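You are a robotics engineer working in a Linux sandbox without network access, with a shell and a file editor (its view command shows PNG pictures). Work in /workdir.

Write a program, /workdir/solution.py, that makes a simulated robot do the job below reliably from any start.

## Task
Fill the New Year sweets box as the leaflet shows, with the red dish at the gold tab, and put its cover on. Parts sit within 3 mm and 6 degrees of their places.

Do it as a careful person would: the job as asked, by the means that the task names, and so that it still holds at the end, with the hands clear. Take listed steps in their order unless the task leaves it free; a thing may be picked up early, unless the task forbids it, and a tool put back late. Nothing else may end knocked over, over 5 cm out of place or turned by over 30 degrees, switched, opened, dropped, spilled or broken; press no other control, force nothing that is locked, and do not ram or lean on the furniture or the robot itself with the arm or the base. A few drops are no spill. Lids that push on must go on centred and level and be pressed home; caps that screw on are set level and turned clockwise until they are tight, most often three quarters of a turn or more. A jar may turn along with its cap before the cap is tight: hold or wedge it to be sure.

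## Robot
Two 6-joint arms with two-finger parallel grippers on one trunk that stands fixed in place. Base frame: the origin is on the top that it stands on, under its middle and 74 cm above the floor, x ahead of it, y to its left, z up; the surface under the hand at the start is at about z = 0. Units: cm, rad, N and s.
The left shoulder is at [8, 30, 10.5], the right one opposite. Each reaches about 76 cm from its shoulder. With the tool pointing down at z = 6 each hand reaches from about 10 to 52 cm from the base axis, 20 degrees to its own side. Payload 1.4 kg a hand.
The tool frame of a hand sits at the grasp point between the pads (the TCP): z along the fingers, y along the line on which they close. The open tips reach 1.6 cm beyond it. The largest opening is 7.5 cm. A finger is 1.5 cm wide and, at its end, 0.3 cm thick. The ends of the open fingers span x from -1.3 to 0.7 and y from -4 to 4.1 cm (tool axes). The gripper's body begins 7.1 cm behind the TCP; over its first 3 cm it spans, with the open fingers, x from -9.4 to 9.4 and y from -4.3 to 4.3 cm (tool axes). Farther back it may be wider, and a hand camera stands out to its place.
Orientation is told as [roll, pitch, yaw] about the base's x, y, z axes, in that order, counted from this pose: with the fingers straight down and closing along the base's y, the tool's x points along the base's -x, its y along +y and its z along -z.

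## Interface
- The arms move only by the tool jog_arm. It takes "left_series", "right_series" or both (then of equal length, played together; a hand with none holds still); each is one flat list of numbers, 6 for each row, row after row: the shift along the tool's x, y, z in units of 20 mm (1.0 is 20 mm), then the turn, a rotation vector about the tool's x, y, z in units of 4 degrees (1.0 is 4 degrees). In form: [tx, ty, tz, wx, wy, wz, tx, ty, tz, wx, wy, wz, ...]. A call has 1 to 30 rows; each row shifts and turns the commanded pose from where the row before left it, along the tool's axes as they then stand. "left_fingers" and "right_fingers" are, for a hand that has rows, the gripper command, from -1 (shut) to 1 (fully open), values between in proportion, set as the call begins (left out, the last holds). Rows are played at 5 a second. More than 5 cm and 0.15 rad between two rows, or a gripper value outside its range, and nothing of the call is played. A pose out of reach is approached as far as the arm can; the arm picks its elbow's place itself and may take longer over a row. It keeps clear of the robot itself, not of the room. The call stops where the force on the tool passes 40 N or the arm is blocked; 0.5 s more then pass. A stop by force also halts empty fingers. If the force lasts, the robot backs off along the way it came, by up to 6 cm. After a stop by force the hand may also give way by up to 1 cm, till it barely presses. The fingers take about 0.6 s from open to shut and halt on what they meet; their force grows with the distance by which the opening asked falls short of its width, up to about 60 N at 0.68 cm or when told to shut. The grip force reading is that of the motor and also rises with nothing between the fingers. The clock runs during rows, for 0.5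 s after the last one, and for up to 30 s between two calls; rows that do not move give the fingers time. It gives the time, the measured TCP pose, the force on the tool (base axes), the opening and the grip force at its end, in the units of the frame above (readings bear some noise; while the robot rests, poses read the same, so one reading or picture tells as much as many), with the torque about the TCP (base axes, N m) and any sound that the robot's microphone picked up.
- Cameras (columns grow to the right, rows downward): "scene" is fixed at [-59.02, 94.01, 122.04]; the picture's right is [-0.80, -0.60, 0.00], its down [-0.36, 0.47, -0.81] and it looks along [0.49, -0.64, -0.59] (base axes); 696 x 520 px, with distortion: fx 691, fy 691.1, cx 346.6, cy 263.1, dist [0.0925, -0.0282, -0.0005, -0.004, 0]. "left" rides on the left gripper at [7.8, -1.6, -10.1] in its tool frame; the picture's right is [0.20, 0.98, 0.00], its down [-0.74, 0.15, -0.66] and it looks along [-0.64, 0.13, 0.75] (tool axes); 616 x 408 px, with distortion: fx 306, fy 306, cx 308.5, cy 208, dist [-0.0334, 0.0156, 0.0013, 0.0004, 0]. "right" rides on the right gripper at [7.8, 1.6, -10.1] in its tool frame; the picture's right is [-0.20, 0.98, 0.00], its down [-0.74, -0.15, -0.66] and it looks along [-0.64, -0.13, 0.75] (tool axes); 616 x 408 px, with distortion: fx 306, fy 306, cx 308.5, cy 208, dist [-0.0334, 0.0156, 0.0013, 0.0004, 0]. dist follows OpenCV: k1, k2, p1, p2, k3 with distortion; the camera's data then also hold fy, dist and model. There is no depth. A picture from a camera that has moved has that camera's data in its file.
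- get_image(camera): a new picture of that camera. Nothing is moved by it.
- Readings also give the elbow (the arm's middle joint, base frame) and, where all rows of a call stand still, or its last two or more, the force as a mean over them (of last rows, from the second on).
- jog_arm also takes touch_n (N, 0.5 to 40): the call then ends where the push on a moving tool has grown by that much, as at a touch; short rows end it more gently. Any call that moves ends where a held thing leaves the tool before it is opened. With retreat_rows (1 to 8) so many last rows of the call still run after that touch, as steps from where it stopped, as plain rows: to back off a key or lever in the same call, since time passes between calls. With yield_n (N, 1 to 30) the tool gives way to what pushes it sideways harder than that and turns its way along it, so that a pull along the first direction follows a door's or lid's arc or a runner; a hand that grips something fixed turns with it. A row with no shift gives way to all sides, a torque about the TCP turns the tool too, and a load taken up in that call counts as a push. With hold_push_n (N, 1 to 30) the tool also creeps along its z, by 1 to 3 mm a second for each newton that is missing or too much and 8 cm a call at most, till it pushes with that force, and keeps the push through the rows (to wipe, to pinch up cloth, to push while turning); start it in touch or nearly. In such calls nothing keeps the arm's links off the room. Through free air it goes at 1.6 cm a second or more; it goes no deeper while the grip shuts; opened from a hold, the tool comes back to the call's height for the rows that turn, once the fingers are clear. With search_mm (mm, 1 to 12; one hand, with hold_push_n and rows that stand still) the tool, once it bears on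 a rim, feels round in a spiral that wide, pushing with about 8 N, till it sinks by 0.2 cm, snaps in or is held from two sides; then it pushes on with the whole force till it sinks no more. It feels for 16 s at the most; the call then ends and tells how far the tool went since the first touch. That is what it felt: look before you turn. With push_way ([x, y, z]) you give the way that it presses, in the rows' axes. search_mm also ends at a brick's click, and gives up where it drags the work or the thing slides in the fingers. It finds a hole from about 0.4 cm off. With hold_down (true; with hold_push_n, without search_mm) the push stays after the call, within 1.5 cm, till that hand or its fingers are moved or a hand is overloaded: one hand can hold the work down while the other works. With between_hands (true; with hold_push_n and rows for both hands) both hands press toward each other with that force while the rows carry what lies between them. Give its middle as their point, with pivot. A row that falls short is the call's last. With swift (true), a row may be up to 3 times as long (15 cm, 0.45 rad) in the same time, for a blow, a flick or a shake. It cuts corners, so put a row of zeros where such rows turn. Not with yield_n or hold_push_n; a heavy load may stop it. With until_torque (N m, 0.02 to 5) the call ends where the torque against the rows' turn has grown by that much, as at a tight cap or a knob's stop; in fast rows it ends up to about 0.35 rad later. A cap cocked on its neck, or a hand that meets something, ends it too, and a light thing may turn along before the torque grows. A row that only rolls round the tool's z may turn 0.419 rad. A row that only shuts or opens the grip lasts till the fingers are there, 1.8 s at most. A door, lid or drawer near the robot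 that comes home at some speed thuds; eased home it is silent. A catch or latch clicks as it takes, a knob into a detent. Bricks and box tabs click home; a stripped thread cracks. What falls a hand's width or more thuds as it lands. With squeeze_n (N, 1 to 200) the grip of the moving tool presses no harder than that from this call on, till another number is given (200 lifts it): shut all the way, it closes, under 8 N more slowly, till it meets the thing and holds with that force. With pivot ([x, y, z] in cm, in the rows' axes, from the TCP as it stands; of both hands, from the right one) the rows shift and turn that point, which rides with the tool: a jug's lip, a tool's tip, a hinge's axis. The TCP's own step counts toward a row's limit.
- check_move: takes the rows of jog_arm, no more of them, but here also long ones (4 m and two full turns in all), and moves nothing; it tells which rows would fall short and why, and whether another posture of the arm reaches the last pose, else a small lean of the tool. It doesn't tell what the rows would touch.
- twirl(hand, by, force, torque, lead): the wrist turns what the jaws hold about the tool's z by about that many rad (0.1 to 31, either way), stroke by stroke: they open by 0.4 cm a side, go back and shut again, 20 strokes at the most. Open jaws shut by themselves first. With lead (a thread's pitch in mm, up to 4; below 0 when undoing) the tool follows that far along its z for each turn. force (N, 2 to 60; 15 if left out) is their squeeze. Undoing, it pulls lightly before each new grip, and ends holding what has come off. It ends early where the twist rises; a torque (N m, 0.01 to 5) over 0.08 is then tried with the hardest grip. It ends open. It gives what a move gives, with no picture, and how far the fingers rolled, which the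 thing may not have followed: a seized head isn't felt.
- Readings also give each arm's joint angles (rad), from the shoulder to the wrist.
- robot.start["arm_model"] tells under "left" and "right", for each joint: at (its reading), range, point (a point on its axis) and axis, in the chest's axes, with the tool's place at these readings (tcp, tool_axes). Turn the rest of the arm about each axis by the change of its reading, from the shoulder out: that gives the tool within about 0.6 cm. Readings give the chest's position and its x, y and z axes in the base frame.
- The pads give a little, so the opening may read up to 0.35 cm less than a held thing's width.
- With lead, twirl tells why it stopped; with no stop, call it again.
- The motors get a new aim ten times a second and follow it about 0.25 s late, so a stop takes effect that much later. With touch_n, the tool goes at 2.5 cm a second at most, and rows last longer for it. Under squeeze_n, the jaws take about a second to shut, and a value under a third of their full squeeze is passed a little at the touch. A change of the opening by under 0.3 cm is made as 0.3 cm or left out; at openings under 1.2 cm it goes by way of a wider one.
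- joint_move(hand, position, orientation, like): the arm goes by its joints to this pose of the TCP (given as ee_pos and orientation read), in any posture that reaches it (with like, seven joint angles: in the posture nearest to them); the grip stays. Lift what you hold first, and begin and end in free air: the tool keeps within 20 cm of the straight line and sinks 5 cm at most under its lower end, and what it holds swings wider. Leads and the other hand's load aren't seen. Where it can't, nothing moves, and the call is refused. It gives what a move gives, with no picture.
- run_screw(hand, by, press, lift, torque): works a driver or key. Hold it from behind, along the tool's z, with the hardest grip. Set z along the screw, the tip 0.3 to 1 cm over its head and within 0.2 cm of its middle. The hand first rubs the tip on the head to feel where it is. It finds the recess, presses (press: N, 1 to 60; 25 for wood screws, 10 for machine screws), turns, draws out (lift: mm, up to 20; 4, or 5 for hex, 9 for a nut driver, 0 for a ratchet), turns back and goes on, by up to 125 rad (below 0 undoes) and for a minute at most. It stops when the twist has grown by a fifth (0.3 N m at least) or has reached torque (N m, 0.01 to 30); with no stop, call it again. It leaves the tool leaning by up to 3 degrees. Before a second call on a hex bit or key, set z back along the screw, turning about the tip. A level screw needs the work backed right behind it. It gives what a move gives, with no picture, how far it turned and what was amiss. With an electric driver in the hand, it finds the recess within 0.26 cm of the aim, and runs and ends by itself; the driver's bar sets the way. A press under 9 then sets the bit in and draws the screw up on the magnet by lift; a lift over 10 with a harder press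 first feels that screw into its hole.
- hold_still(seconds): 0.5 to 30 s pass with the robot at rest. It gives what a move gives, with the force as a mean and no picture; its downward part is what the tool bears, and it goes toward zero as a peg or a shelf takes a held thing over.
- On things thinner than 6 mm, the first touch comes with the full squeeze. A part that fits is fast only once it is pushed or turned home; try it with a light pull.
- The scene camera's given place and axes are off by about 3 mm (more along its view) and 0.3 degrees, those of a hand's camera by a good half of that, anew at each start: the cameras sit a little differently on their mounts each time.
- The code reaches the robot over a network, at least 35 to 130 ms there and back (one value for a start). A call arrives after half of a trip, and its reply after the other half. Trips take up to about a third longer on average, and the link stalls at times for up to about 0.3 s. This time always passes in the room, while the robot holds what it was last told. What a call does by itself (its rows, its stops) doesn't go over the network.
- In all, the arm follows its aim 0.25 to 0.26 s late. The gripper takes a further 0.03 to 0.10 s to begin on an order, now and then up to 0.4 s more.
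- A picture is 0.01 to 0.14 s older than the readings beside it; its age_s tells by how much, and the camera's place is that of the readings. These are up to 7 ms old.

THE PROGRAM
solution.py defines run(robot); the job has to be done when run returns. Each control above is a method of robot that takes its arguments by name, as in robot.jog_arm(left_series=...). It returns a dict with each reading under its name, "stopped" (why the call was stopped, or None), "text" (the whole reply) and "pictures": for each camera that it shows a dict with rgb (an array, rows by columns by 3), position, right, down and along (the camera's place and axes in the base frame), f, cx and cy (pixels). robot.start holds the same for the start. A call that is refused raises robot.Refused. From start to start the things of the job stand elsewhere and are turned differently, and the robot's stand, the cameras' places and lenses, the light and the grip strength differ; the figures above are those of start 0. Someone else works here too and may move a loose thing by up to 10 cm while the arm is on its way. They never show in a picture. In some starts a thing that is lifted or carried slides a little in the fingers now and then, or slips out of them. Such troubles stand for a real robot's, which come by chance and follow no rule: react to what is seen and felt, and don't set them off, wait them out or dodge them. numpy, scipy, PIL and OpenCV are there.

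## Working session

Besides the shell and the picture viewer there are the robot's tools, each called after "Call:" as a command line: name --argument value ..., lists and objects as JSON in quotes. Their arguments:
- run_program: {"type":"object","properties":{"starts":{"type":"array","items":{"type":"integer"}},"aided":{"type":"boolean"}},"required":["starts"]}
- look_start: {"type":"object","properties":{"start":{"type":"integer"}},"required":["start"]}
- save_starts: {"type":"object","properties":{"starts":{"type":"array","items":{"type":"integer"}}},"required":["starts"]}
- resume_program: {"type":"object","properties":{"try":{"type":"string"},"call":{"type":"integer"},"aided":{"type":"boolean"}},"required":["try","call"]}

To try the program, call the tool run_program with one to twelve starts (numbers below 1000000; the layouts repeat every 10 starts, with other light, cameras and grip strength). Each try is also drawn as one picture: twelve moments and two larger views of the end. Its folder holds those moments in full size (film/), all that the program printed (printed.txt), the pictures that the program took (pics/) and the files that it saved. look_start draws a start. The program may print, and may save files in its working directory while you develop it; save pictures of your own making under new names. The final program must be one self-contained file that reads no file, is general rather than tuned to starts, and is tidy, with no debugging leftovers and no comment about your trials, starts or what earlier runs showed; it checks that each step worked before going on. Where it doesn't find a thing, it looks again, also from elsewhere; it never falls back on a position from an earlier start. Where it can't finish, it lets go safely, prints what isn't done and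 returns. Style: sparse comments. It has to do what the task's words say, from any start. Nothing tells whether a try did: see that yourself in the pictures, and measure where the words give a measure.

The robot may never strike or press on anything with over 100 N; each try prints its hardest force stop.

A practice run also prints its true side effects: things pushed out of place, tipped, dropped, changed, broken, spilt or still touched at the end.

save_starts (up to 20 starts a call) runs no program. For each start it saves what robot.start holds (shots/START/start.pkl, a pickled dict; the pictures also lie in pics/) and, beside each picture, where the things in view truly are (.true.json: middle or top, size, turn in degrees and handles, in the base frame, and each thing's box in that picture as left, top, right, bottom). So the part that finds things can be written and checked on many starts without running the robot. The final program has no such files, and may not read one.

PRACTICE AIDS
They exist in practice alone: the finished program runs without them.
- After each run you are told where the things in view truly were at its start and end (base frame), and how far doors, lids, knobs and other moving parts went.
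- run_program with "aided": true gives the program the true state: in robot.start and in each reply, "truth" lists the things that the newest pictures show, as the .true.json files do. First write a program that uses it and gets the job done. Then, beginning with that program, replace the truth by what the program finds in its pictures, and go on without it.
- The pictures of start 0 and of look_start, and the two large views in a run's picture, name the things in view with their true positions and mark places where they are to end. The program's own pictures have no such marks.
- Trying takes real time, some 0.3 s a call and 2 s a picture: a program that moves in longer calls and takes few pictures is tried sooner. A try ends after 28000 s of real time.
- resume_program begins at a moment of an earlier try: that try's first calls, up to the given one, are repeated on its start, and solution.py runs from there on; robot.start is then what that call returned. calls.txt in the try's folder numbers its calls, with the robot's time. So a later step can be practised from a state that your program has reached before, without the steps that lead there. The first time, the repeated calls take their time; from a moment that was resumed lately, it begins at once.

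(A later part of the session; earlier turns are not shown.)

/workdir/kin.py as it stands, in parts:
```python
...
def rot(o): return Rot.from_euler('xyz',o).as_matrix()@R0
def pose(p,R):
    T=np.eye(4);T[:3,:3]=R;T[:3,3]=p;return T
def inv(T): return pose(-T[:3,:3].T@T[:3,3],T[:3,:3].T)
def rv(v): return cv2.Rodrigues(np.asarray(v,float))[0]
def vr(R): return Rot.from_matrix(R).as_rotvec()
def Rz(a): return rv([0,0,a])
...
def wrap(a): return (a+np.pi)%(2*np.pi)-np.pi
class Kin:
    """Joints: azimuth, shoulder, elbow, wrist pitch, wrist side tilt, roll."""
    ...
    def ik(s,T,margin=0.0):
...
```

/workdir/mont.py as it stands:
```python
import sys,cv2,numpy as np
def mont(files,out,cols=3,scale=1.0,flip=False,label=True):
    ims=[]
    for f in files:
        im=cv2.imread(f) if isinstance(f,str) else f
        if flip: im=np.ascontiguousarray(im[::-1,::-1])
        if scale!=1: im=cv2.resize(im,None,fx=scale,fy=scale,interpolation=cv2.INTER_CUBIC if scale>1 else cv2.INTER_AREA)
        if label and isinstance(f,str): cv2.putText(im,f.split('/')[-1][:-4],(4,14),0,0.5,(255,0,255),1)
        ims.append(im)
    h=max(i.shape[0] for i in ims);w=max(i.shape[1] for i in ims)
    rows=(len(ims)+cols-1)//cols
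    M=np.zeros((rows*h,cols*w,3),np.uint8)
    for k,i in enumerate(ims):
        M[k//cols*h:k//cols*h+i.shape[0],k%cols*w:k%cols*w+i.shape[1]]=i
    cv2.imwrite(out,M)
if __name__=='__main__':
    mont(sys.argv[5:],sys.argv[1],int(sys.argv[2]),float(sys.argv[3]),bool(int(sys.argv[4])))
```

View /tmp/a.png

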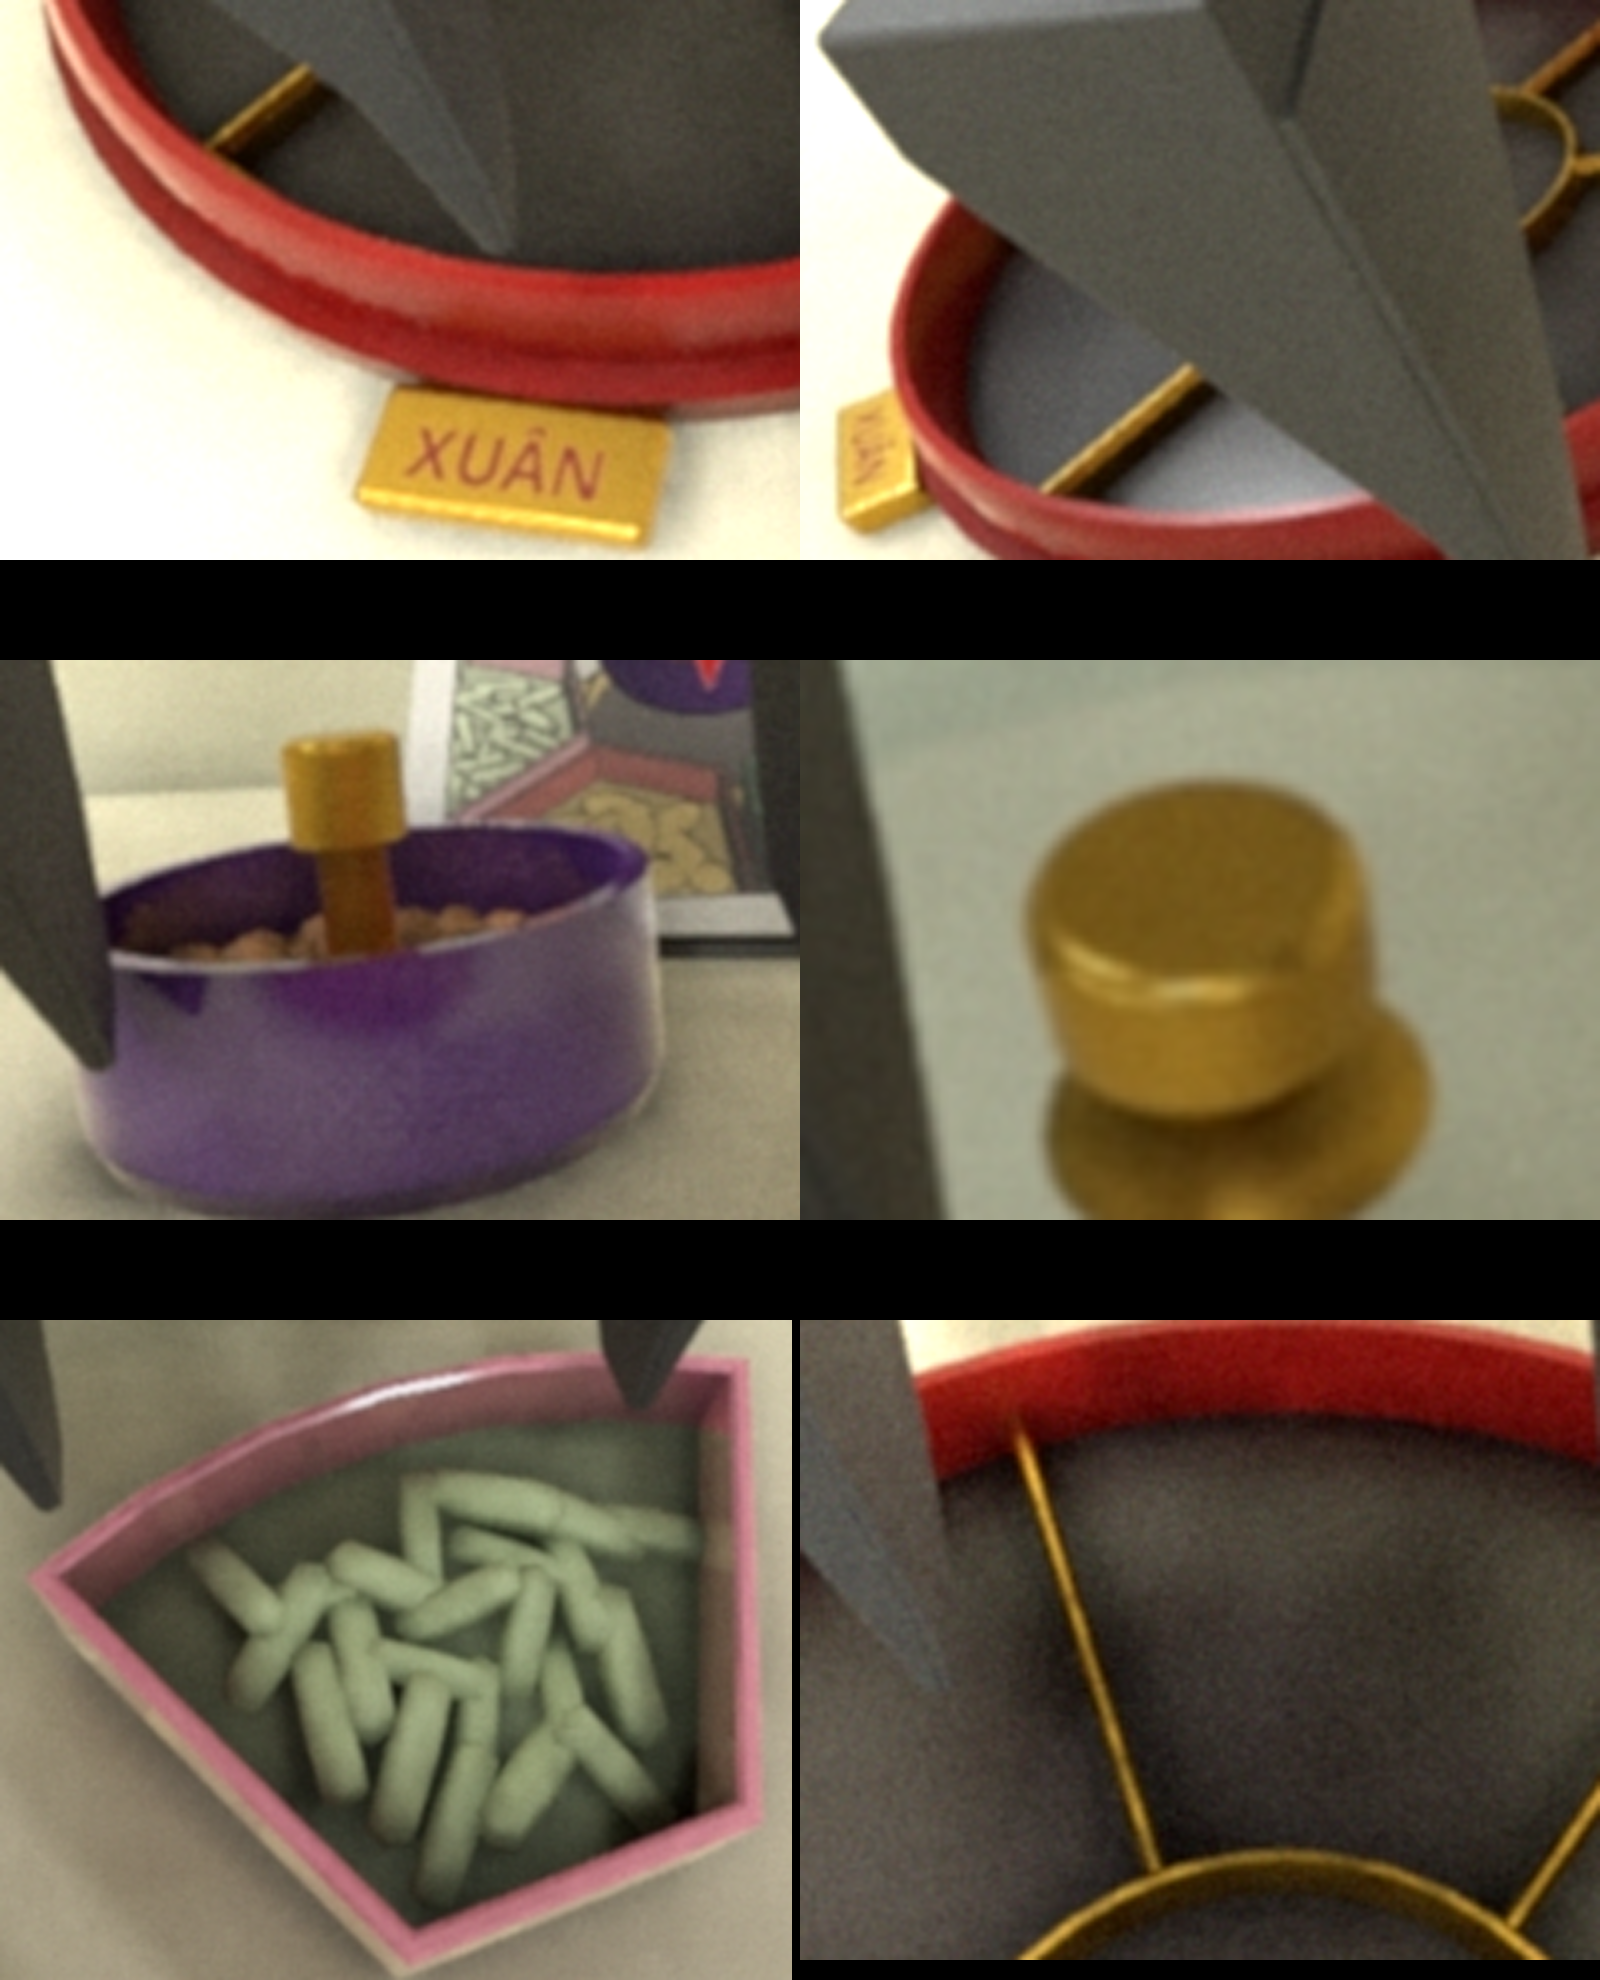

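```bash
cd /workdir; cat > vis0.py <<'E'
from kin import *
import json
def cam_pose(p): return pose(p['position'],Rot.from_matrix(np.array([p['right'],p['down'],p['along']]).T).as_matrix())
def project(p,X):
    x=X[...,:2]/np.maximum(X[...,2:],1e-3); k1,k2,p1,p2,k3=p['dist']
    r2=np.minimum((x**2).sum(-1),3.); a,b=x[...,0],x[...,1]; g=1+r2*(k1+r2*(k2+r2*k3))
    return np.stack([p['f']*(a*g+2*p1*a*b+p2*(r2+2*a*a))+p['cx'],p['fy']*(b*g+p1*(r2+2*b*b)+2*p2*a*b)+p['cy']],-1)
def ap(T,P): return P@T[:3,:3].T+T[:3,3]
NAME={'ginger dish':'red','lotus seed dish':'green','coconut dish':'blue','melon seed dish':'yellow','kumquat dish':'white','winter melon dish':'pink','peanut dish':'purple','lacquer sweets box':'box','sweets box cover':'cover'}
def truth_poses(things):
    if isinstance(things,dict): things=things['things']
    out={}
    for o in things:
        n=NAME.get(o['name'])
        if n: out[n]=pose([o['centre'][0],o['centre'][1],o['foot_top_z'][0]],Rz(np.radians(o['yaw']+(-90 if n=='box' else 90))))
    return out
def outline(inset=0,Ro=12.1,ri=4.6,g=0.35,n=9):
    c=(Ro+ri)/2; Ro-=inset; ri+=inset; g+=inset
    h=np.radians(30)-np.arcsin(g/Ro); a=np.linspace(-h,h,n)
    w=ri*np.tan(np.radians(30))-g/np.cos(np.radians(30))
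    return np.vstack([[ri,-w],np.c_[Ro*np.cos(a),Ro*np.sin(a)],[ri,w]])-[c,0]
def dense(poly,step):
    out=[]
    for a,b in zip(poly,np.roll(poly,-1,0)):
        n=max(1,int(round(np.linalg.norm(b-a)/step))); out+= [a+(b-a)*(i+.5)/n for i in range(n)]
    return np.array(out)
def z(P,h): return np.c_[P,np.full(len(P),h)]
E
cat > t2.py <<'E'
from vis0 import *
np.set_printoptions(precision=2,suppress=True,linewidth=200)
def table(rgb):
    x=rgb[::3,::3].reshape(-1,3).astype(float)+1
    u,v=np.log(x[:,0]/x[:,1]),np.log(x[:,2]/x[:,1])
    m=(x[:,1]>110)&(x.max(1)<250)&(u>-.05)&(u<.2)&(v>-.35)&(v<-.02)
    return np.median(x[m],0)
for s in range(20):
    st=pickle.load(open(f'shots/{s}/start.pkl','rb'))
    print(s,[ (table(st['pictures'][c]['rgb']),np.log(table(st['pictures'][c]['rgb'])[[0,2]]/table(st['pictures'][c]['rgb'])[1])) for c in('scene','right','left')])
ims=[pickle.load(open(f'shots/{s}/start.pkl','rb'))['pictures']['right']['rgb'][...,::-1] for s in range(20)]
from mont import mont
mont(ims,'/tmp/a.png',5,0.6,True)
E
python3 t2.py | sed 's/array//g'
```

```text
0 [(([196., 190., 160.]), ([ 0.03, -0.17])), (([192., 185., 156.]), ([ 0.04, -0.17])), (([200., 192., 158.]), ([ 0.04, -0.19]))]
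1 [(([177., 174., 155.]), ([ 0.02, -0.12])), (([178., 178., 159.]), ([ 0.  , -0.11])), (([176., 179., 158.]), ([-0.02, -0.12]))]
2 [(([215., 198., 160.]), ([ 0.08, -0.21])), (([218., 204., 169.]), ([ 0.07, -0.19])), (([196., 183., 145.]), ([ 0.07, -0.23]))]
3 [(([203., 187., 161.]), ([ 0.08, -0.15])), (([182., 169., 144.]), ([ 0.07, -0.16])), (([170., 164., 136.]), ([ 0.04, -0.19]))]
4 [(([202., 193., 162.]), ([ 0.05, -0.18])), (([218., 211., 180.]), ([ 0.03, -0.16])), (([188., 182., 152.]), ([ 0.03, -0.18]))]
5 [(([196., 192., 166.]), ([ 0.02, -0.15])), (([160., 157., 136.]), ([ 0.02, -0.14])), (([168., 162., 134.]), ([ 0.04, -0.19]))]
6 [(([217., 211., 179.]), ([ 0.03, -0.16])), (([217., 205., 174.]), ([ 0.06, -0.16])), (([184., 180., 149.]), ([ 0.02, -0.19]))]
7 [(([202., 193., 162.]), ([ 0.05, -0.18])), (([199., 186., 155.]), ([ 0.07, -0.18])), (([176., 169., 141.]), ([ 0.04, -0.18]))]
8 [(([204., 197., 164.]), ([ 0.03, -0.18])), (([177., 171., 141.]), ([ 0.03, -0.19])), (([174., 168., 137.]), ([ 0.04, -0.2 ]))]
9 [(([173., 164., 136.]), ([ 0.05, -0.19])), (([146., 145., 123.]), ([ 0.01, -0.16])), (([177., 177., 149.]), ([ 0.  , -0.17]))]
10 [(([226., 211., 178.]), ([ 0.07, -0.17])), (([205., 188., 151.]), ([ 0.09, -0.22])), (([208., 192., 157.]), ([ 0.08, -0.2 ]))]
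11 [(([183., 178., 149.]), ([ 0.03, -0.18])), (([201., 191., 161.]), ([ 0.05, -0.17])), (([175., 168., 137.]), ([ 0.04, -0.2 ]))]
12 [(([205., 195., 166.]), ([ 0.05, -0.16])), (([182., 171., 144.]), ([ 0.06, -0.17])), (([214., 211., 178.]), ([ 0.01, -0.17]))]
13 [(([204., 189., 159.]), ([ 0.08, -0.17])), (([212., 201., 167.]), ([ 0.05, -0.19])), (([168., 162., 135.]), ([ 0.04, -0.18]))]
14 [(([193., 186., 158.]), ([ 0.04, -0.16])), (([188., 180., 149.]), ([ 0.04, -0.19])), (([194., 193., 158.]), ([ 0.01, -0.2 ]))]
15 [(([222., 213., 184.]), ([ 0.04, -0.15])), (([204., 205., 181.]), ([-0.  , -0.12])), (([185., 186., 162.]), ([-0.01, -0.14]))]
16 [(([192., 182., 157.]), ([ 0.05, -0.15])), (([200., 187., 156.]), ([ 0.07, -0.18])), (([168., 169., 144.]), ([-0.01, -0.16]))]
17 [(([208., 197., 168.]), ([ 0.05, -0.16])), (([200., 189., 164.]), ([ 0.06, -0.14])), (([170., 161., 134.]), ([ 0.05, -0.18]))]
18 [(([170., 164., 134.]), ([ 0.04, -0.2 ])), (([192., 177., 141.]), ([ 0.08, -0.23])), (([175., 169., 135.]), ([ 0.03, -0.22]))]
19 [(([211., 208., 190.]), ([ 0.01, -0.09])), (([184., 177., 156.]), ([ 0.04, -0.13])), (([173., 166., 138.]), ([ 0.04, -0.18]))]
```

View /tmp/a.png

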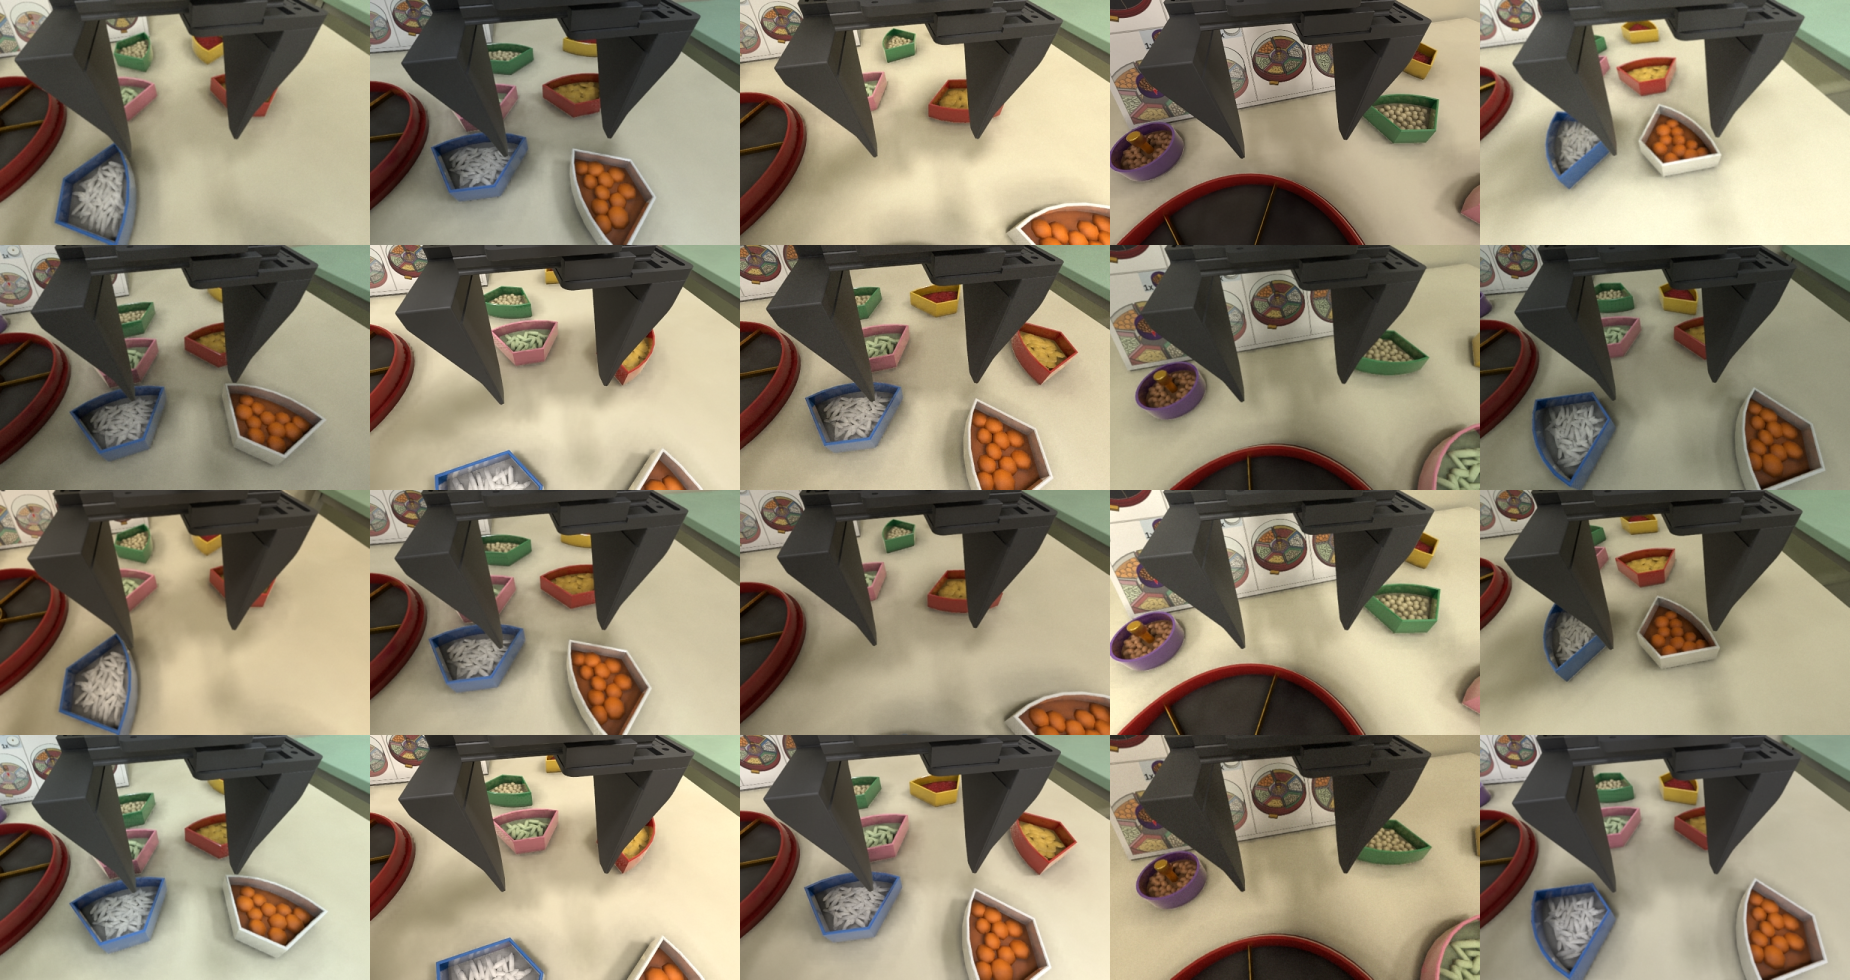

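```bash
cd /workdir; cat > t2.py <<'E'
from vis0 import *
np.set_printoptions(precision=2,suppress=True,linewidth=200)
def table(rgb):
    x=rgb[::3,::3].reshape(-1,3).astype(float)+1
    u,v=np.log(x[:,0]/x[:,1]),np.log(x[:,2]/x[:,1])
    m=(x[:,1]>110)&(x.max(1)<250)&(u>-.05)&(u<.2)&(v>-.35)&(v<-.02)
    return np.median(x[m],0)
S={}
for s in range(20):
    st=pickle.load(open(f'shots/{s}/start.pkl','rb'))
    p=st['pictures']['right']
    M=inv(pose(st['right_ee_pos'],rot(st['right_orientation'])))@cam_pose(p)
    if s<8: print(s,M[:3,3],M[:3,2].round(3),p['f'],p['fy'],p['cx'],p['cy'],p['dist'])
    p=st['pictures']['scene'];C=inv(cam_pose(p));img=(p['rgb']+1.)/table(p['rgb'])
    for n,T in truth_poses(json.load(open(f'shots/{s}/pics/000_scene.true.json'))).items():
        if n in('cover',): continue
        if n=='box': a=np.arange(60)/60*6.283; rim=z(12.6*np.c_[np.cos(a),np.sin(a)],2); fill=rim*[.6,.6,.2]
        elif n=='purple': a=np.arange(60)/60*6.283; rim=z(3.9*np.c_[np.cos(a),np.sin(a)],2.5); fill=rim*[.5,.5,1]
        else: rim=z(dense(outline(.15),.5),2.8); fill=z(dense(outline(2.3),.3),2.5)
        for k,P in(('rim',rim),('fill',fill)):
            uv=project(p,ap(C@T,P)).round().astype(int)
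            if uv.min()<0 or uv[:,0].max()>695 or uv[:,1].max()>519: continue
            S.setdefault((n,k),[]).append(img[uv[:,1],uv[:,0]])
for k,v in S.items():
    x=np.vstack(v).astype(np.float32); hsv=cv2.cvtColor(x[None],cv2.COLOR_RGB2HSV)[0]
    m=hsv[:,1]>np.percentile(hsv[:,1],50) if k not in(('white','rim'),('blue','fill'),('box','fill')) else hsv[:,2]>np.percentile(hsv[:,2],50)
    h=(hsv[m,0]+60)%360-60
    print(k,'rgb',np.median(x[m],0),'hue',np.percentile(h,[10,50,90]).round(),'sat',np.percentile(hsv[m,1],[10,50,90]),'val',np.percentile(hsv[m,2],[10,50,90]))
E
python3 t2.py
```

```text
0 [  7.75   1.65 -10.01] [-0.64 -0.14  0.76] 306.0 306.0 308.5 208.0 [-0.03  0.02  0.    0.    0.  ]
1 [  7.79   1.6  -10.02] [-0.64 -0.13  0.75] 306.0 306.0 308.5 208.0 [-0.03  0.02  0.    0.    0.  ]
2 [  7.75   1.6  -10.03] [-0.64 -0.14  0.76] 306.0 306.0 308.5 208.0 [-0.03  0.02  0.    0.    0.  ]
3 [ 7.77  1.62 -9.98] [-0.64 -0.13  0.76] 306.0 306.0 308.5 208.0 [-0.03  0.02  0.    0.    0.  ]
4 [  7.76   1.61 -10.04] [-0.64 -0.13  0.76] 306.0 306.0 308.5 208.0 [-0.03  0.02  0.    0.    0.  ]
5 [  7.74   1.59 -10.01] [-0.64 -0.13  0.76] 306.0 306.0 308.5 208.0 [-0.03  0.02  0.    0.    0.  ]
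6 [  7.76   1.63 -10.07] [-0.64 -0.13  0.76] 306.0 306.0 308.5 208.0 [-0.03  0.02  0.    0.    0.  ]
7 [  7.78   1.59 -10.03] [-0.64 -0.13  0.76] 306.0 306.0 308.5 208.0 [-0.03  0.02  0.    0.    0.  ]
('box', 'rim') rgb [0.45 0.12 0.11] hue [-0.  2.  7.] sat [0.62 0.75 0.86] val [0.32 0.45 0.6 ]
('box', 'fill') rgb [0.28 0.26 0.26] hue [-40.   5. 261.] sat [0.04 0.07 0.3 ] val [0.26 0.28 0.46]
('red', 'rim') rgb [0.65 0.36 0.28] hue [ 3. 14. 33.] sat [0.4  0.57 0.77] val [0.47 0.65 0.83]
('red', 'fill') rgb [0.81 0.66 0.35] hue [37. 41. 42.] sat [0.53 0.56 0.63] val [0.54 0.81 0.97]
('green', 'rim') rgb [0.39 0.55 0.43] hue [104. 131. 140.] sat [0.22 0.32 0.4 ] val [0.37 0.55 0.68]
('green', 'fill') rgb [0.64 0.61 0.5 ] hue [ 43.  47. 113.] sat [0.17 0.22 0.34] val [0.36 0.64 0.79]
('blue', 'rim') rgb [0.34 0.41 0.61] hue [221. 224. 227.] sat [0.27 0.42 0.56] val [0.43 0.61 0.85]
('blue', 'fill') rgb [0.95 0.97 1.08] hue [228. 232. 236.] sat [0.09 0.12 0.14] val [0.96 1.08 1.22]
('yellow', 'rim') rgb [0.63 0.45 0.16] hue [14. 42. 46.] sat [0.6  0.74 0.94] val [0.45 0.63 0.91]
('yellow', 'fill') rgb [0.52 0.2  0.13] hue [-1. 14. 40.] sat [0.68 0.74 0.88] val [0.43 0.52 0.61]
('white', 'rim') rgb [1.05 1.05 1.13] hue [ 39. 231. 260.] sat [0.01 0.07 0.14] val [0.99 1.13 1.26]
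('white', 'fill') rgb [0.87 0.49 0.22] hue [22. 24. 25.] sat [0.68 0.74 0.84] val [0.6  0.87 1.06]
('pink', 'rim') rgb [0.79 0.56 0.64] hue [-27. -21. -11.] sat [0.21 0.28 0.36] val [0.58 0.79 0.96]
('pink', 'fill') rgb [0.66 0.73 0.62] hue [ 55. 102. 114.] sat [0.11 0.14 0.22] val [0.47 0.73 0.93]
('purple', 'rim') rgb [0.48 0.37 0.54] hue [-11. 269. 283.] sat [0.32 0.4  0.53] val [0.31 0.57 0.72]
('purple', 'fill') rgb [0.49 0.33 0.24] hue [21. 24. 40.] sat [0.45 0.52 0.72] val [0.35 0.49 0.78]
```

```bash
cd /workdir; cat > t3.py <<'E'
from vis0 import *
np.set_printoptions(precision=1,suppress=True,linewidth=200,formatter={'float':lambda x:f'{x:6.1f}'})
st=pickle.load(open('shots/0/start.pkl','rb'));k=Kin(st,'right')
L=pickle.load(open('runs/005_start0/log.pkl','rb'))
prev=None
for e in L:
    if e['kind']=='move' and e['side']=='right':
        qc=k.ik(e['cmd']);qm=k.ik(e['T'])
        if prev is not None: print('dq',(qc-prev)*100,'err mrad',(qm-qc)*1000,'read',(e['q']-qm)*1000)
        prev=qc
E
python3 t3.py
```

```text
dq [  -5.4   16.4   -4.0  -12.4   -0.0    0.0] err mrad [   4.2   -9.8    5.8    8.0    2.0   -1.6] read [  -0.3   -2.1    1.5   -0.1    0.2   -0.5]
dq [   1.2   13.2  -10.0   -3.2   -0.0    0.0] err mrad [  -1.6  -14.7   14.3    4.3    2.0    1.7] read [   0.4   -0.4    1.0    0.7    0.2    0.3]
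dq [   4.2  -25.3   29.0   -3.7    0.0 -160.5] err mrad [  -1.3   11.1   -5.4    1.3    2.1   14.0] read [   0.0   -0.9    0.5    0.8    0.1   -1.1]
dq [  -9.6   -1.3    1.5   -0.2   -0.0  269.1] err mrad [   4.5   11.7   -3.7   -2.1   -0.3   -5.2] read [   0.9    0.5   -0.4    1.4    0.5   -1.2]
dq [   9.6   -1.0  -18.8   19.8    0.0 -269.1] err mrad [  -5.6   12.5    3.9   -2.4    2.4    5.7] read [   0.3   -0.2    0.3    0.2   -0.2   -0.8]
dq [  -6.9  -35.8   60.0  -67.9   -0.0  160.5] err mrad [   4.6   13.1  -10.7    5.0   -3.8   -8.3] read [   0.2   -1.2    1.8   -0.3    0.1   -0.7]
dq [ -48.4   89.6 -116.2   70.3    0.0    0.0] err mrad [   1.6  -14.8   17.8  -12.0    5.0    0.0] read [   0.0    1.9   -2.5    0.9    0.2   -0.1]
dq [   9.7  -12.3   19.8   -7.5    0.0 -164.0] err mrad [  -2.8   14.1   -4.1   -1.1    2.5   11.5] read [   0.4   -1.7    0.4   -1.2   -0.3    0.3]
dq [ -21.1    3.3   -5.2    1.9   -0.0  310.5] err mrad [   2.2   -5.0    6.3   -4.6    1.7   -5.7] read [   0.1   -1.8    1.9   -0.6   -1.4   -1.0]
dq [ -44.3  -30.0   39.4   -9.4    0.0 -146.6] err mrad [   5.1   14.6   -6.1    5.6    3.9    9.2] read [  -0.2   -0.2   -0.8   -0.7   -0.6   -0.3]
dq [  78.5  -33.0   37.4   -4.3    0.0   -0.0] err mrad [  -1.0   12.5  -10.7    3.2   -2.1   10.1] read [   0.9   -1.7    0.1   -0.1    0.3   -0.2]
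dq [  98.8   32.0  -51.9   19.9   -0.0    0.0] err mrad [  -2.1    2.3    1.9   -6.2   -3.0   15.6] read [   0.4   -0.1    0.5    0.1   -0.8    0.3]
dq [  18.5   39.4  -43.6  -22.0   -0.0    0.0] err mrad [ -10.2   -3.1   -4.4    7.3    0.9    3.2] read [  -0.3    0.1   -0.3    0.6   -0.6   -0.3]
dq [  -1.0  -46.9   93.5  -99.0   -0.0    0.0] err mrad [  -1.6   25.1  -20.3   14.6    5.8    4.0] read [   0.5    0.5   -0.2   -0.0   -0.6   -1.1]
dq [   6.6   41.1  -81.1   92.5    2.4 -113.2] err mrad [  -7.6   -3.5   -2.3   -0.9   -4.4   10.8] read [   1.6   -0.5    0.6    0.7    1.6   -0.3]
dq [ -18.8  -52.0   45.2   32.9   -2.4  113.2] err mrad [   5.7   16.2  -16.6   -3.6    7.0   -3.1] read [  -0.9    1.5   -1.0    0.8    0.3    0.0]
dq [  71.7   40.5  -50.5   -7.4   -0.0    0.0] err mrad [  -3.2    3.5   -6.9    6.9    4.9    5.4] read [  -0.5   -0.6    0.1   -0.2    0.3   -0.5]
dq [  -2.7  -59.4  101.2 -102.8   -0.0   -0.0] err mrad [  -1.3   19.4  -17.0    8.0    9.6    4.7] read [   1.5    1.4    0.7   -1.8    0.7    0.3]
dq [  -6.9  -25.0   30.6  -23.0    2.7  -15.6] err mrad [   0.6   17.4  -10.7    3.7   -2.5    4.7] read [   1.0    0.5   -0.1    0.2    1.7    0.7]
dq [  12.3  104.4 -159.7  133.8   -2.7   15.6] err mrad [  -7.4   -4.2   -5.9    3.7   -2.5   -2.7] read [  -0.2    0.3   -0.3    0.4   -1.3    0.6]
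dq [ -74.4  -76.5   93.1  -16.6   -0.0   -0.0] err mrad [   1.3   12.3   -9.5    3.7   -2.6   -3.4] read [   0.5    0.6   -0.9    0.7    0.8    1.3]
dq [  25.0   47.4  -46.3   16.3    0.0    0.0] err mrad [  -9.5  -11.8   14.6   -9.8   -2.0    2.4] read [   0.6   -1.3   -0.2    1.8    0.2    0.5]
dq [  -8.5   -4.8    6.7   -1.9   -0.0   70.0] err mrad [   0.8   20.9  -17.3    7.8   -0.3   -9.7] read [   0.5    0.1   -0.2    1.1    0.6    0.4]
dq [  -4.6  -11.8   15.4   -3.7    0.0   73.9] err mrad [  -0.3   26.2  -22.8   10.7   -0.0   -9.2] read [   0.7   -0.5    1.0   -0.3    0.3    0.6]
dq [  21.6   11.8  -15.4    3.7    0.0 -214.0] err mrad [  -8.1    0.2   -4.6    3.2    1.5    8.2] read [   1.0   -1.2    1.1    0.7    0.7   -1.1]
dq [   0.0    0.0    0.0    0.0    0.0    0.0] err mrad [  -8.6   -0.7   -4.2    1.4    1.0    7.7] read [   0.5   -0.3    0.6    0.5    1.2   -0.6]
dq [   0.0    0.0    0.0    0.0    0.0    0.0] err mrad [  -8.4   -0.4   -4.5    1.5    1.0    8.0] read [   1.3   -0.6    1.0    0.4    1.2   -0.8]
dq [   0.0    0.0    0.0    0.0    0.0    0.0] err mrad [  -8.2   -0.2   -4.8    1.6    1.0    8.2] read [   1.1   -0.8    1.3    0.3    1.2   -1.0]
dq [   0.0    0.0    0.0    0.0    0.0    0.0] err mrad [  -7.3   -0.3   -4.5    1.5    2.4    7.0] read [   0.3   -0.7    1.0    0.4   -0.2    0.1]
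dq [   0.0    0.0    0.0    0.0    0.0    0.0] err mrad [  -7.1   -0.1   -4.9    1.6    2.4    7.2] read [   0.0   -0.9    1.3    0.3   -0.2   -0.1]
dq [ -17.0   -0.0    0.0   -0.0   -0.0  140.0] err mrad [   1.9   -4.7    4.4   -1.3    1.3   -6.6] read [  -0.6   -0.3    0.0    1.2    1.0   -0.8]
```

```bash
cd /workdir; cat > vis.py <<'E'
from vis0 import *
# colour: hue, half width, least saturation
HUES={'red':(4,15,.3),'green':(135,32,.16),'blue':(222,20,.24),'yellow':(43,10,.45),'pink':(-22,20,.14),'purple':(272,24,.2),
      'box':(0,16,.35),'gold':(40,13,.38),'orange':(23,9,.5),'mint':(105,35,.06),'nut':(22,12,.3),'cream':(42,18,.08)}
FILL={'red':'yellow','green':'cream','blue':'white','yellow':'red','white':'orange','pink':'mint','purple':'nut','box':'dark'}
def ramp(x,a,b): return np.clip((x-a)/(b-a),0,1)
def table_colour(rgb):
    x=rgb[::3,::3].reshape(-1,3).astype(float)+1
    u,v=np.log(x[:,0]/x[:,1]),np.log(x[:,2]/x[:,1])
    m=(x[:,1]>90)&(x.max(1)<250)&(u>-.07)&(u<.2)&(v>-.35)&(v<-.04)
    if m.mean()<.03: return np.array([190.,182,153])
    g=np.percentile(x[m,1],65)
    return g*np.exp([np.median(u[m]),0,np.median(v[m])])
def sample(img,uv):
    s=uv.shape[:-1]; uv=uv.reshape(s[0],-1,2).astype(np.float32)
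    return cv2.remap(img,uv[...,0],uv[...,1],cv2.INTER_LINEAR,borderMode=cv2.BORDER_REPLICATE).reshape(s+img.shape[2:])
class View:
    def __init__(s,pic,C=None,free=None):
        s.pic=pic; s.C=cam_pose(pic) if C is None else C
        s.img=cv2.GaussianBlur((pic['rgb']/table_colour(pic['rgb'])).astype(np.float32),(0,0),.6)
        s.hsv=cv2.cvtColor(s.img,cv2.COLOR_RGB2HSV); s.maps={}
        s.free=np.ones(s.img.shape[:2],np.float32) if free is None else free.astype(np.float32)
        s.free[:3]=s.free[-3:]=0; s.free[:,:3]=s.free[:,-3:]=0
    def px(s,X): return project(s.pic,X)
    def map(s,c):
        if c not in s.maps:
            h,sat,val=np.moveaxis(s.hsv,2,0)
            if c=='white': m=ramp(sat,.3,.18)*ramp(val,.45,.7)*(.35+.65*ramp(s.img[...,2]-s.img[...,0],-.02,.04))
            elif c=='dark': m=ramp(val,.6,.4)*ramp(sat,.45,.3)
            else:
                h0,w,lo=HUES[c]
                m=ramp(np.abs((h-h0+180)%360-180),1.25*w,.75*w)*ramp(sat,.7*lo,1.3*lo)*ramp(val,.08,.18)
            s.maps[c]=m.astype(np.float32)
        return s.maps[c]
AWAY,FACING,ALWAYS=-1,1,0
UP=np.array([0,0,1.])
def circle(r,n=48):
    a=np.arange(n)*2*np.pi/n; return r*np.c_[np.cos(a),np.sin(a)]
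def edge(poly,h,out,when,colour,top=True,step=.35,closed=True,weight=1.):
    """Samples along a level edge; out is +1 where the side face looks out of the counter-clockwise outline."""
    rows=[]
    for a,b in zip(poly,np.roll(poly,-1,0) if closed else poly[1:]):
        L=np.linalg.norm(b-a); t=np.r_[(b-a)/L,0]; m=out*np.cross(t,UP); n=max(1,round(L/step))
        for i in range(n): rows.append(np.r_[a+(b-a)*(i+.5)/n,h,t,m,-m if top else UP,when,weight])
    return [(colour,np.array(rows))]
def planes(poly):
    d=np.roll(poly,-1,0)-poly; n=np.c_[d[:,1],-d[:,0]]/np.linalg.norm(d,axis=1)[:,None]
    return n,(n*poly).sum(1)
class Shape:
    def __init__(s,colour,outer,inner,height,edges):
        s.colour,s.outer,s.inner,s.height=colour,outer,inner,height
        s.rows=np.vstack([e for _,e in edges]); s.colours=np.concatenate([[c]*len(e) for c,e in edges])
        s.group=np.concatenate([[i]*len(e) for i,(c,e) in enumerate(edges)])
        s.po,s.pi=planes(outer),planes(inner)
    def hides(s,P,eye,margin=0.):
        d=eye-P; n,c=s.po
        within=(P[:,:2]@n.T-c<-.1).all(1)&(P[:,2]<s.height-.05)&(P[:,2]>-.05)
        top=P+d*((s.height-P[:,2])/np.maximum(d[:,2],1e-6))[:,None]
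        walled=(top[:,:2]@s.pi[0].T-s.pi[1]>-.12).any(1)
        gap=np.c_[P[:,:2]@n.T-c,P[:,2]-s.height,-P[:,2]]-margin; rate=np.c_[d[:,:2]@n.T,d[:,2],-d[:,2]]
        t=-gap/np.where(np.abs(rate)<1e-9,1e-9,rate)
        enter=np.where(rate<0,t,0).max(1).clip(0); leave=np.where(rate>=0,t,1).min(1)
        return np.where(within,walled,leave>enter+.01)
def dish_shape(colour,Ro=12.1,ri=4.6,g=.35,wall=.3,h=3.2,fill=1.7,n=9):
    o,i=outline(0,Ro,ri,g,n),outline(wall,Ro,ri,g,n)
    return Shape(colour,o,i,h,edge(o,h,1,AWAY,colour)+edge(o,h,1,FACING,colour,weight=.4)+edge(i,h,-1,AWAY,colour)+edge(i,h,-1,FACING,colour,weight=.6)+edge(o,0,1,FACING,colour,False,weight=.7)+edge(i,fill,-1,FACING,colour,False,weight=.01))
def box_shape(Rf=13.4,Ro=12.8,Ri=12.4,h=3.,floor=.5,hd=1.1,ro=4.45,ri=4.25,half=.12,hf=1.0):
    e=edge(circle(Ro,120),h,1,AWAY,'box',step=.7)+edge(circle(Ri,120),h,-1,AWAY,'box',step=.7)+edge(circle(Ri,120),floor,-1,FACING,'box',False,step=.7)+edge(circle(Rf,120),0,1,FACING,'box',False,step=.7,weight=.5)
    e+=edge(circle(ro,64),hd,1,AWAY,'gold',step=.5)+edge(circle(ri,64),hd,-1,AWAY,'gold',step=.5)
    for k in range(6):
        R=Rz(np.radians(30+60*k))[:2,:2]
        for sg in(1,-1): e+=edge(np.array([[4.9,sg*half],[11.9,sg*half]])@R.T,hd,-sg,AWAY,'gold',closed=False,step=.5)
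    return Shape('box',circle(Ro),circle(Ri),h,e)
def visible(view,shape,T,others=()):
    r=shape.rows; eye=inv(T)[:3,3]; d=eye-r[:,:3]
    face=(r[:,6:9]*d).sum(1)/np.linalg.norm(d,axis=1)
    ok=np.where(r[:,12]==AWAY,face<.03,np.where(r[:,12]==FACING,face>.18,True))
    X=ap(T,r[:,:3]); ok&=(X[:,2]>2)&(np.abs(X[:,:2]).max(1)<1.2*X[:,2])&~shape.hides(r[:,:3],eye,-.03)
    for o,To in others:
        Ti=inv(To); ok&=~o.hides(ap(Ti,X),Ti[:3,3],.15)
    return np.flatnonzero(ok&(sample(view.free,view.px(X))>.99))
def match(view,shape,T,idx,reach):
    r=shape.rows[idx]; X=ap(T,r[:,:3]); uv=view.px(X)
    t=view.px(X+.02*r[:,3:6]@T[:3,:3].T)-uv; t/=np.linalg.norm(t,axis=1)[:,None]+1e-9
    n=np.c_[t[:,1],-t[:,0]]
    n*=np.where(((view.px(X+.02*r[:,9:12]@T[:3,:3].T)-uv)*n).sum(1)<0,-1,1)[:,None]
    s=np.arange(-reach-1.5,reach+1.6,.5)
    grid=uv[:,None,None]+s[None,:,None,None]*n[:,None,None]+np.array([-1.2,0,1.2])[None,None,:,None]*t[:,None,None]
    col=sample(view.img,grid).mean(2); own=np.zeros(col.shape[:2])
    for c in set(shape.colours[idx]):
        k=shape.colours[idx]==c; own[k]=sample(view.map(c),grid[k]).mean(2)
    lit=own*col.max(2)
    grad=np.linalg.norm(col[:,2:]-col[:,:-2],axis=2)
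    g=grad[:,2:-2]; lo,hi=grad[:,1:-3],grad[:,3:-1]
    peak=(g>=lo)&(g>hi)
    free=sample(view.free,grid[:,:,1])
    gain=ramp(lit[:,6:]-lit[:,:-6],0,.1)*own[:,6:]*ramp(g,.015,.08)*peak*(free[:,6:]>.99)*(free[:,:-6]>.99)
    at=s[3:-3]+.25*np.clip((lo-hi)/np.minimum(lo-2*g+hi,-1e-9),-1,1)
    score=gain*np.exp(-.5*(at/(.6*reach))**2)
    j=score.argmax(1); i=np.arange(len(j))
    return uv+at[i,j][:,None]*n,n,gain[i,j]
def step(T,d): return T@pose(d[:3],rv(d[3:]))
def diff(A,B):
    D=inv(A)@B; return np.r_[D[:3,3],vr(D[:3,:3])]
def fit(view,shape,T,others=(),sigma=(3,3,3,.1,.1,.3),reaches=(12,9,6,4,3,2,2),keep=None):
    """Refines the pose T (camera frame). Returns the pose, the share of edges found and their count."""
    T0=T; info=np.diag(1/np.square(sigma))
    for reach in reaches:
        idx=visible(view,shape,T,others)
        if len(idx)<12: return T0,0.,0
        q,n,gain=match(view,shape,T,idx,reach); P=shape.rows[idx,:3]; w0=gain*shape.rows[idx,13]
        for _ in range(3):
            res=((view.px(ap(T,P))-q)*n).sum(1)
            J=np.stack([((view.px(ap(step(T,e),P))-q)*n).sum(1)-res for e in np.eye(6)*1e-4],1)/1e-4
            w=w0/(1+(res/(.25*reach))**2)**1.5/(.35*reach)**2
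            H=J.T@(J*w[:,None])+info
            T=step(T,-np.linalg.solve(H,J.T@(w*res)+info@diff(T0,T)))
    res=((view.px(ap(T,P))-q)*n).sum(1); good=(np.abs(res)<1)&(gain>.2); wt=shape.rows[idx,13]
    if keep is not None: keep.update(idx=idx,q=q,n=n,gain=gain,res=res,H=H)
    return T,(good*wt).sum()/wt.sum(),int((good*wt).sum())
def stamp(poly,a,res,n,filled):
    K=np.zeros((2*n+1,2*n+1),np.uint8); pts=np.round((poly@Rz(a)[:2,:2].T/res+n)*16).astype(np.int32)
    if filled: cv2.fillPoly(K,[pts],255,cv2.LINE_AA,4)
    else: cv2.polylines(K,[pts],True,255,1,cv2.LINE_AA,4)
    return K.astype(np.float32)/K.sum()
def search(view,name,centre,span,z0=0.,count=3):
    """Template search over the table; returns (score, pose in the base frame), best first."""
    if name=='box': rim,core,ring,h,res,angles=circle(12.5),circle(8.5),circle(14.8),3.,.7,[0.]
    elif name=='purple': rim,core,ring,h,res,angles=circle(3.85),circle(2.2),circle(4.8),3.2,.35,[0.]
    else: rim,core,ring,h,res,angles=outline(.25),outline(1.9),outline(-.8),3.2,.35,np.radians(np.arange(0,360,8))
    n=int(np.abs(ring).max()*1.2/res)+1
    xs,ys=[c+res*np.arange(-int(s/res)-n,int(s/res)+n+1) for c,s in zip(centre,np.broadcast_to(span,2))]
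    G=np.stack(np.meshgrid(xs,ys),-1); Ci=inv(view.C)
    def flat(m,zz):
        X=ap(Ci,np.concatenate([G,np.full(G.shape[:2]+(1,),z0+zz)],-1))
        return sample(m*view.free,view.px(X))*(X[...,2]>2)*(np.abs(X[...,:2]).max(-1)<1.2*X[...,2])
    own=view.map(name); top=flat(own,h)
    seen=flat(view.free,h)
    A=cv2.GaussianBlur(top,(0,0),.7)+.25*(1-seen); B=flat(view.map(FILL[name]),h-.5)-flat(own,h-.5); O=np.minimum(top,flat(own,0))
    if name=='white': A,B,O=A*.4,B*2,O*.4+1.5*np.minimum(flat(view.map('orange'),h),flat(view.map('orange'),0))
    found=[]
    for a in angles:
        m=lambda img,poly,f: cv2.matchTemplate(img.astype(np.float32),stamp(poly,a,res,n,f),cv2.TM_CCORR)
        S=m(A,rim,0)+.5*m(B,core,1)-m(O,ring,0)
        j,i=np.unravel_index(S.argmax(),S.shape); found.append((float(S[j,i]),xs[i+n],ys[j+n],a))
    out=[]
    for sc,x,y,a in sorted(found,reverse=True):
        if all(abs(wrap(a-b))>.5 or np.hypot(x-u,y-v)>3 for _,u,v,b in out): out.append((sc,x,y,a))
    return [(sc,pose([x,y,z0],Rz(a))) for sc,x,y,a in out[:count]]
def draw(view,items,s=2):
    im=cv2.resize(np.ascontiguousarray(view.pic['rgb'][...,::-1]),None,fx=s,fy=s,interpolation=cv2.INTER_CUBIC)
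    for shape,T,k in items:
        if 'idx' not in k: continue
        uv=(view.px(ap(T,shape.rows[k['idx'],:3]))+.5)*s-.5
        for p,g,r in zip(uv,k['gain'],k['res']): cv2.circle(im,tuple(np.round(p*8).astype(int)),8,(0,255,0) if g>.2 and abs(r)<1 else (255,0,255),-1,cv2.LINE_AA,3)
    return np.ascontiguousarray(im[::-1,::-1])
E
cat > t4.py <<'E'
from vis import *
import time
from mont import mont
np.set_printoptions(precision=2,suppress=True,linewidth=200)
L=[e for e in pickle.load(open('runs/005_start0/log.pkl','rb')) if e['kind']=='pic']
TP=truth_poses(json.load(open('shots/0/pics/000_scene.true.json')))
def gmask(pic):
    m=np.ones((408,616),np.uint8)
    for poly in ([(20,98),(85,20),(75,0),(550,0),(550,25),(505,100),(440,175),(400,236),(385,236),(372,200),(368,62),(308,64),(296,28),(180,36),(222,262),(210,268),(160,215),(40,132)],):
        cv2.fillPoly(m,[np.array(poly)],0)
    return m[::-1,::-1].copy()
if __name__=='__main__':
  ims=[];FITS=[]
  for e in L[:11]:
    v=View(e['pic'],free=gmask(e['pic'])); items=[]
    for n in('red','green','blue','yellow','white','pink'):
        t=time.time();c=search(v,n,TP[n][:2,3],5)
        if c[0][0]<.45: continue
        sh=dish_shape(n);k={}
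        T,q,cnt=fit(v,sh,inv(v.C)@c[0][1],keep=k); items.append((sh,T,k))
        d=diff(TP[n],v.C@T)
        print(len(ims),n,[round(x[0],2) for x in c],round(q,2),cnt,d[:3],np.degrees(d[3:]),round(time.time()-t,2))
        FITS.append((len(ims),n,T,q,cnt))
    ims.append(draw(v,items))
  mont([ims[i] for i in(1,2,3,9)],'/tmp/a.png',2,.8)
  pickle.dump(FITS,open('/tmp/fits.pkl','wb'))
E
python3 t4.py
```

```text
Traceback (most recent call last):
  File "/workdir/t4.py", line 17, in <module>
    t=time.time();c=search(v,n,TP[n][:2,3],5)
                    ~~~~~~^^^^^^^^^^^^^^^^^^^
  File "/workdir/vis.py", line 144, in search
    S=m(A,rim,0)+.5*m(B,core,1)-m(O,ring,0)
      ~^^^^^^^^^
  File "/workdir/vis.py", line 143, in <lambda>
    m=lambda img,poly,f: cv2.matchTemplate(img.astype(np.float32),stamp(poly,a,res,n,f),cv2.TM_CCORR)
                         ~~~~~~~~~~~~~~~~~^^^^^^^^^^^^^^^^^^^^^^^^^^^^^^^^^^^^^^^^^^^^^^^^^^^^^^^^^^^
cv2.error: OpenCV(4.12.0) /io/opencv/modules/imgproc/src/templmatch.cpp:1168: error: (-215:Assertion failed) (depth == CV_8U || depth == CV_32F) && type == _templ.type() && _img.dims() <= 2 in function 'matchTemplate'
```

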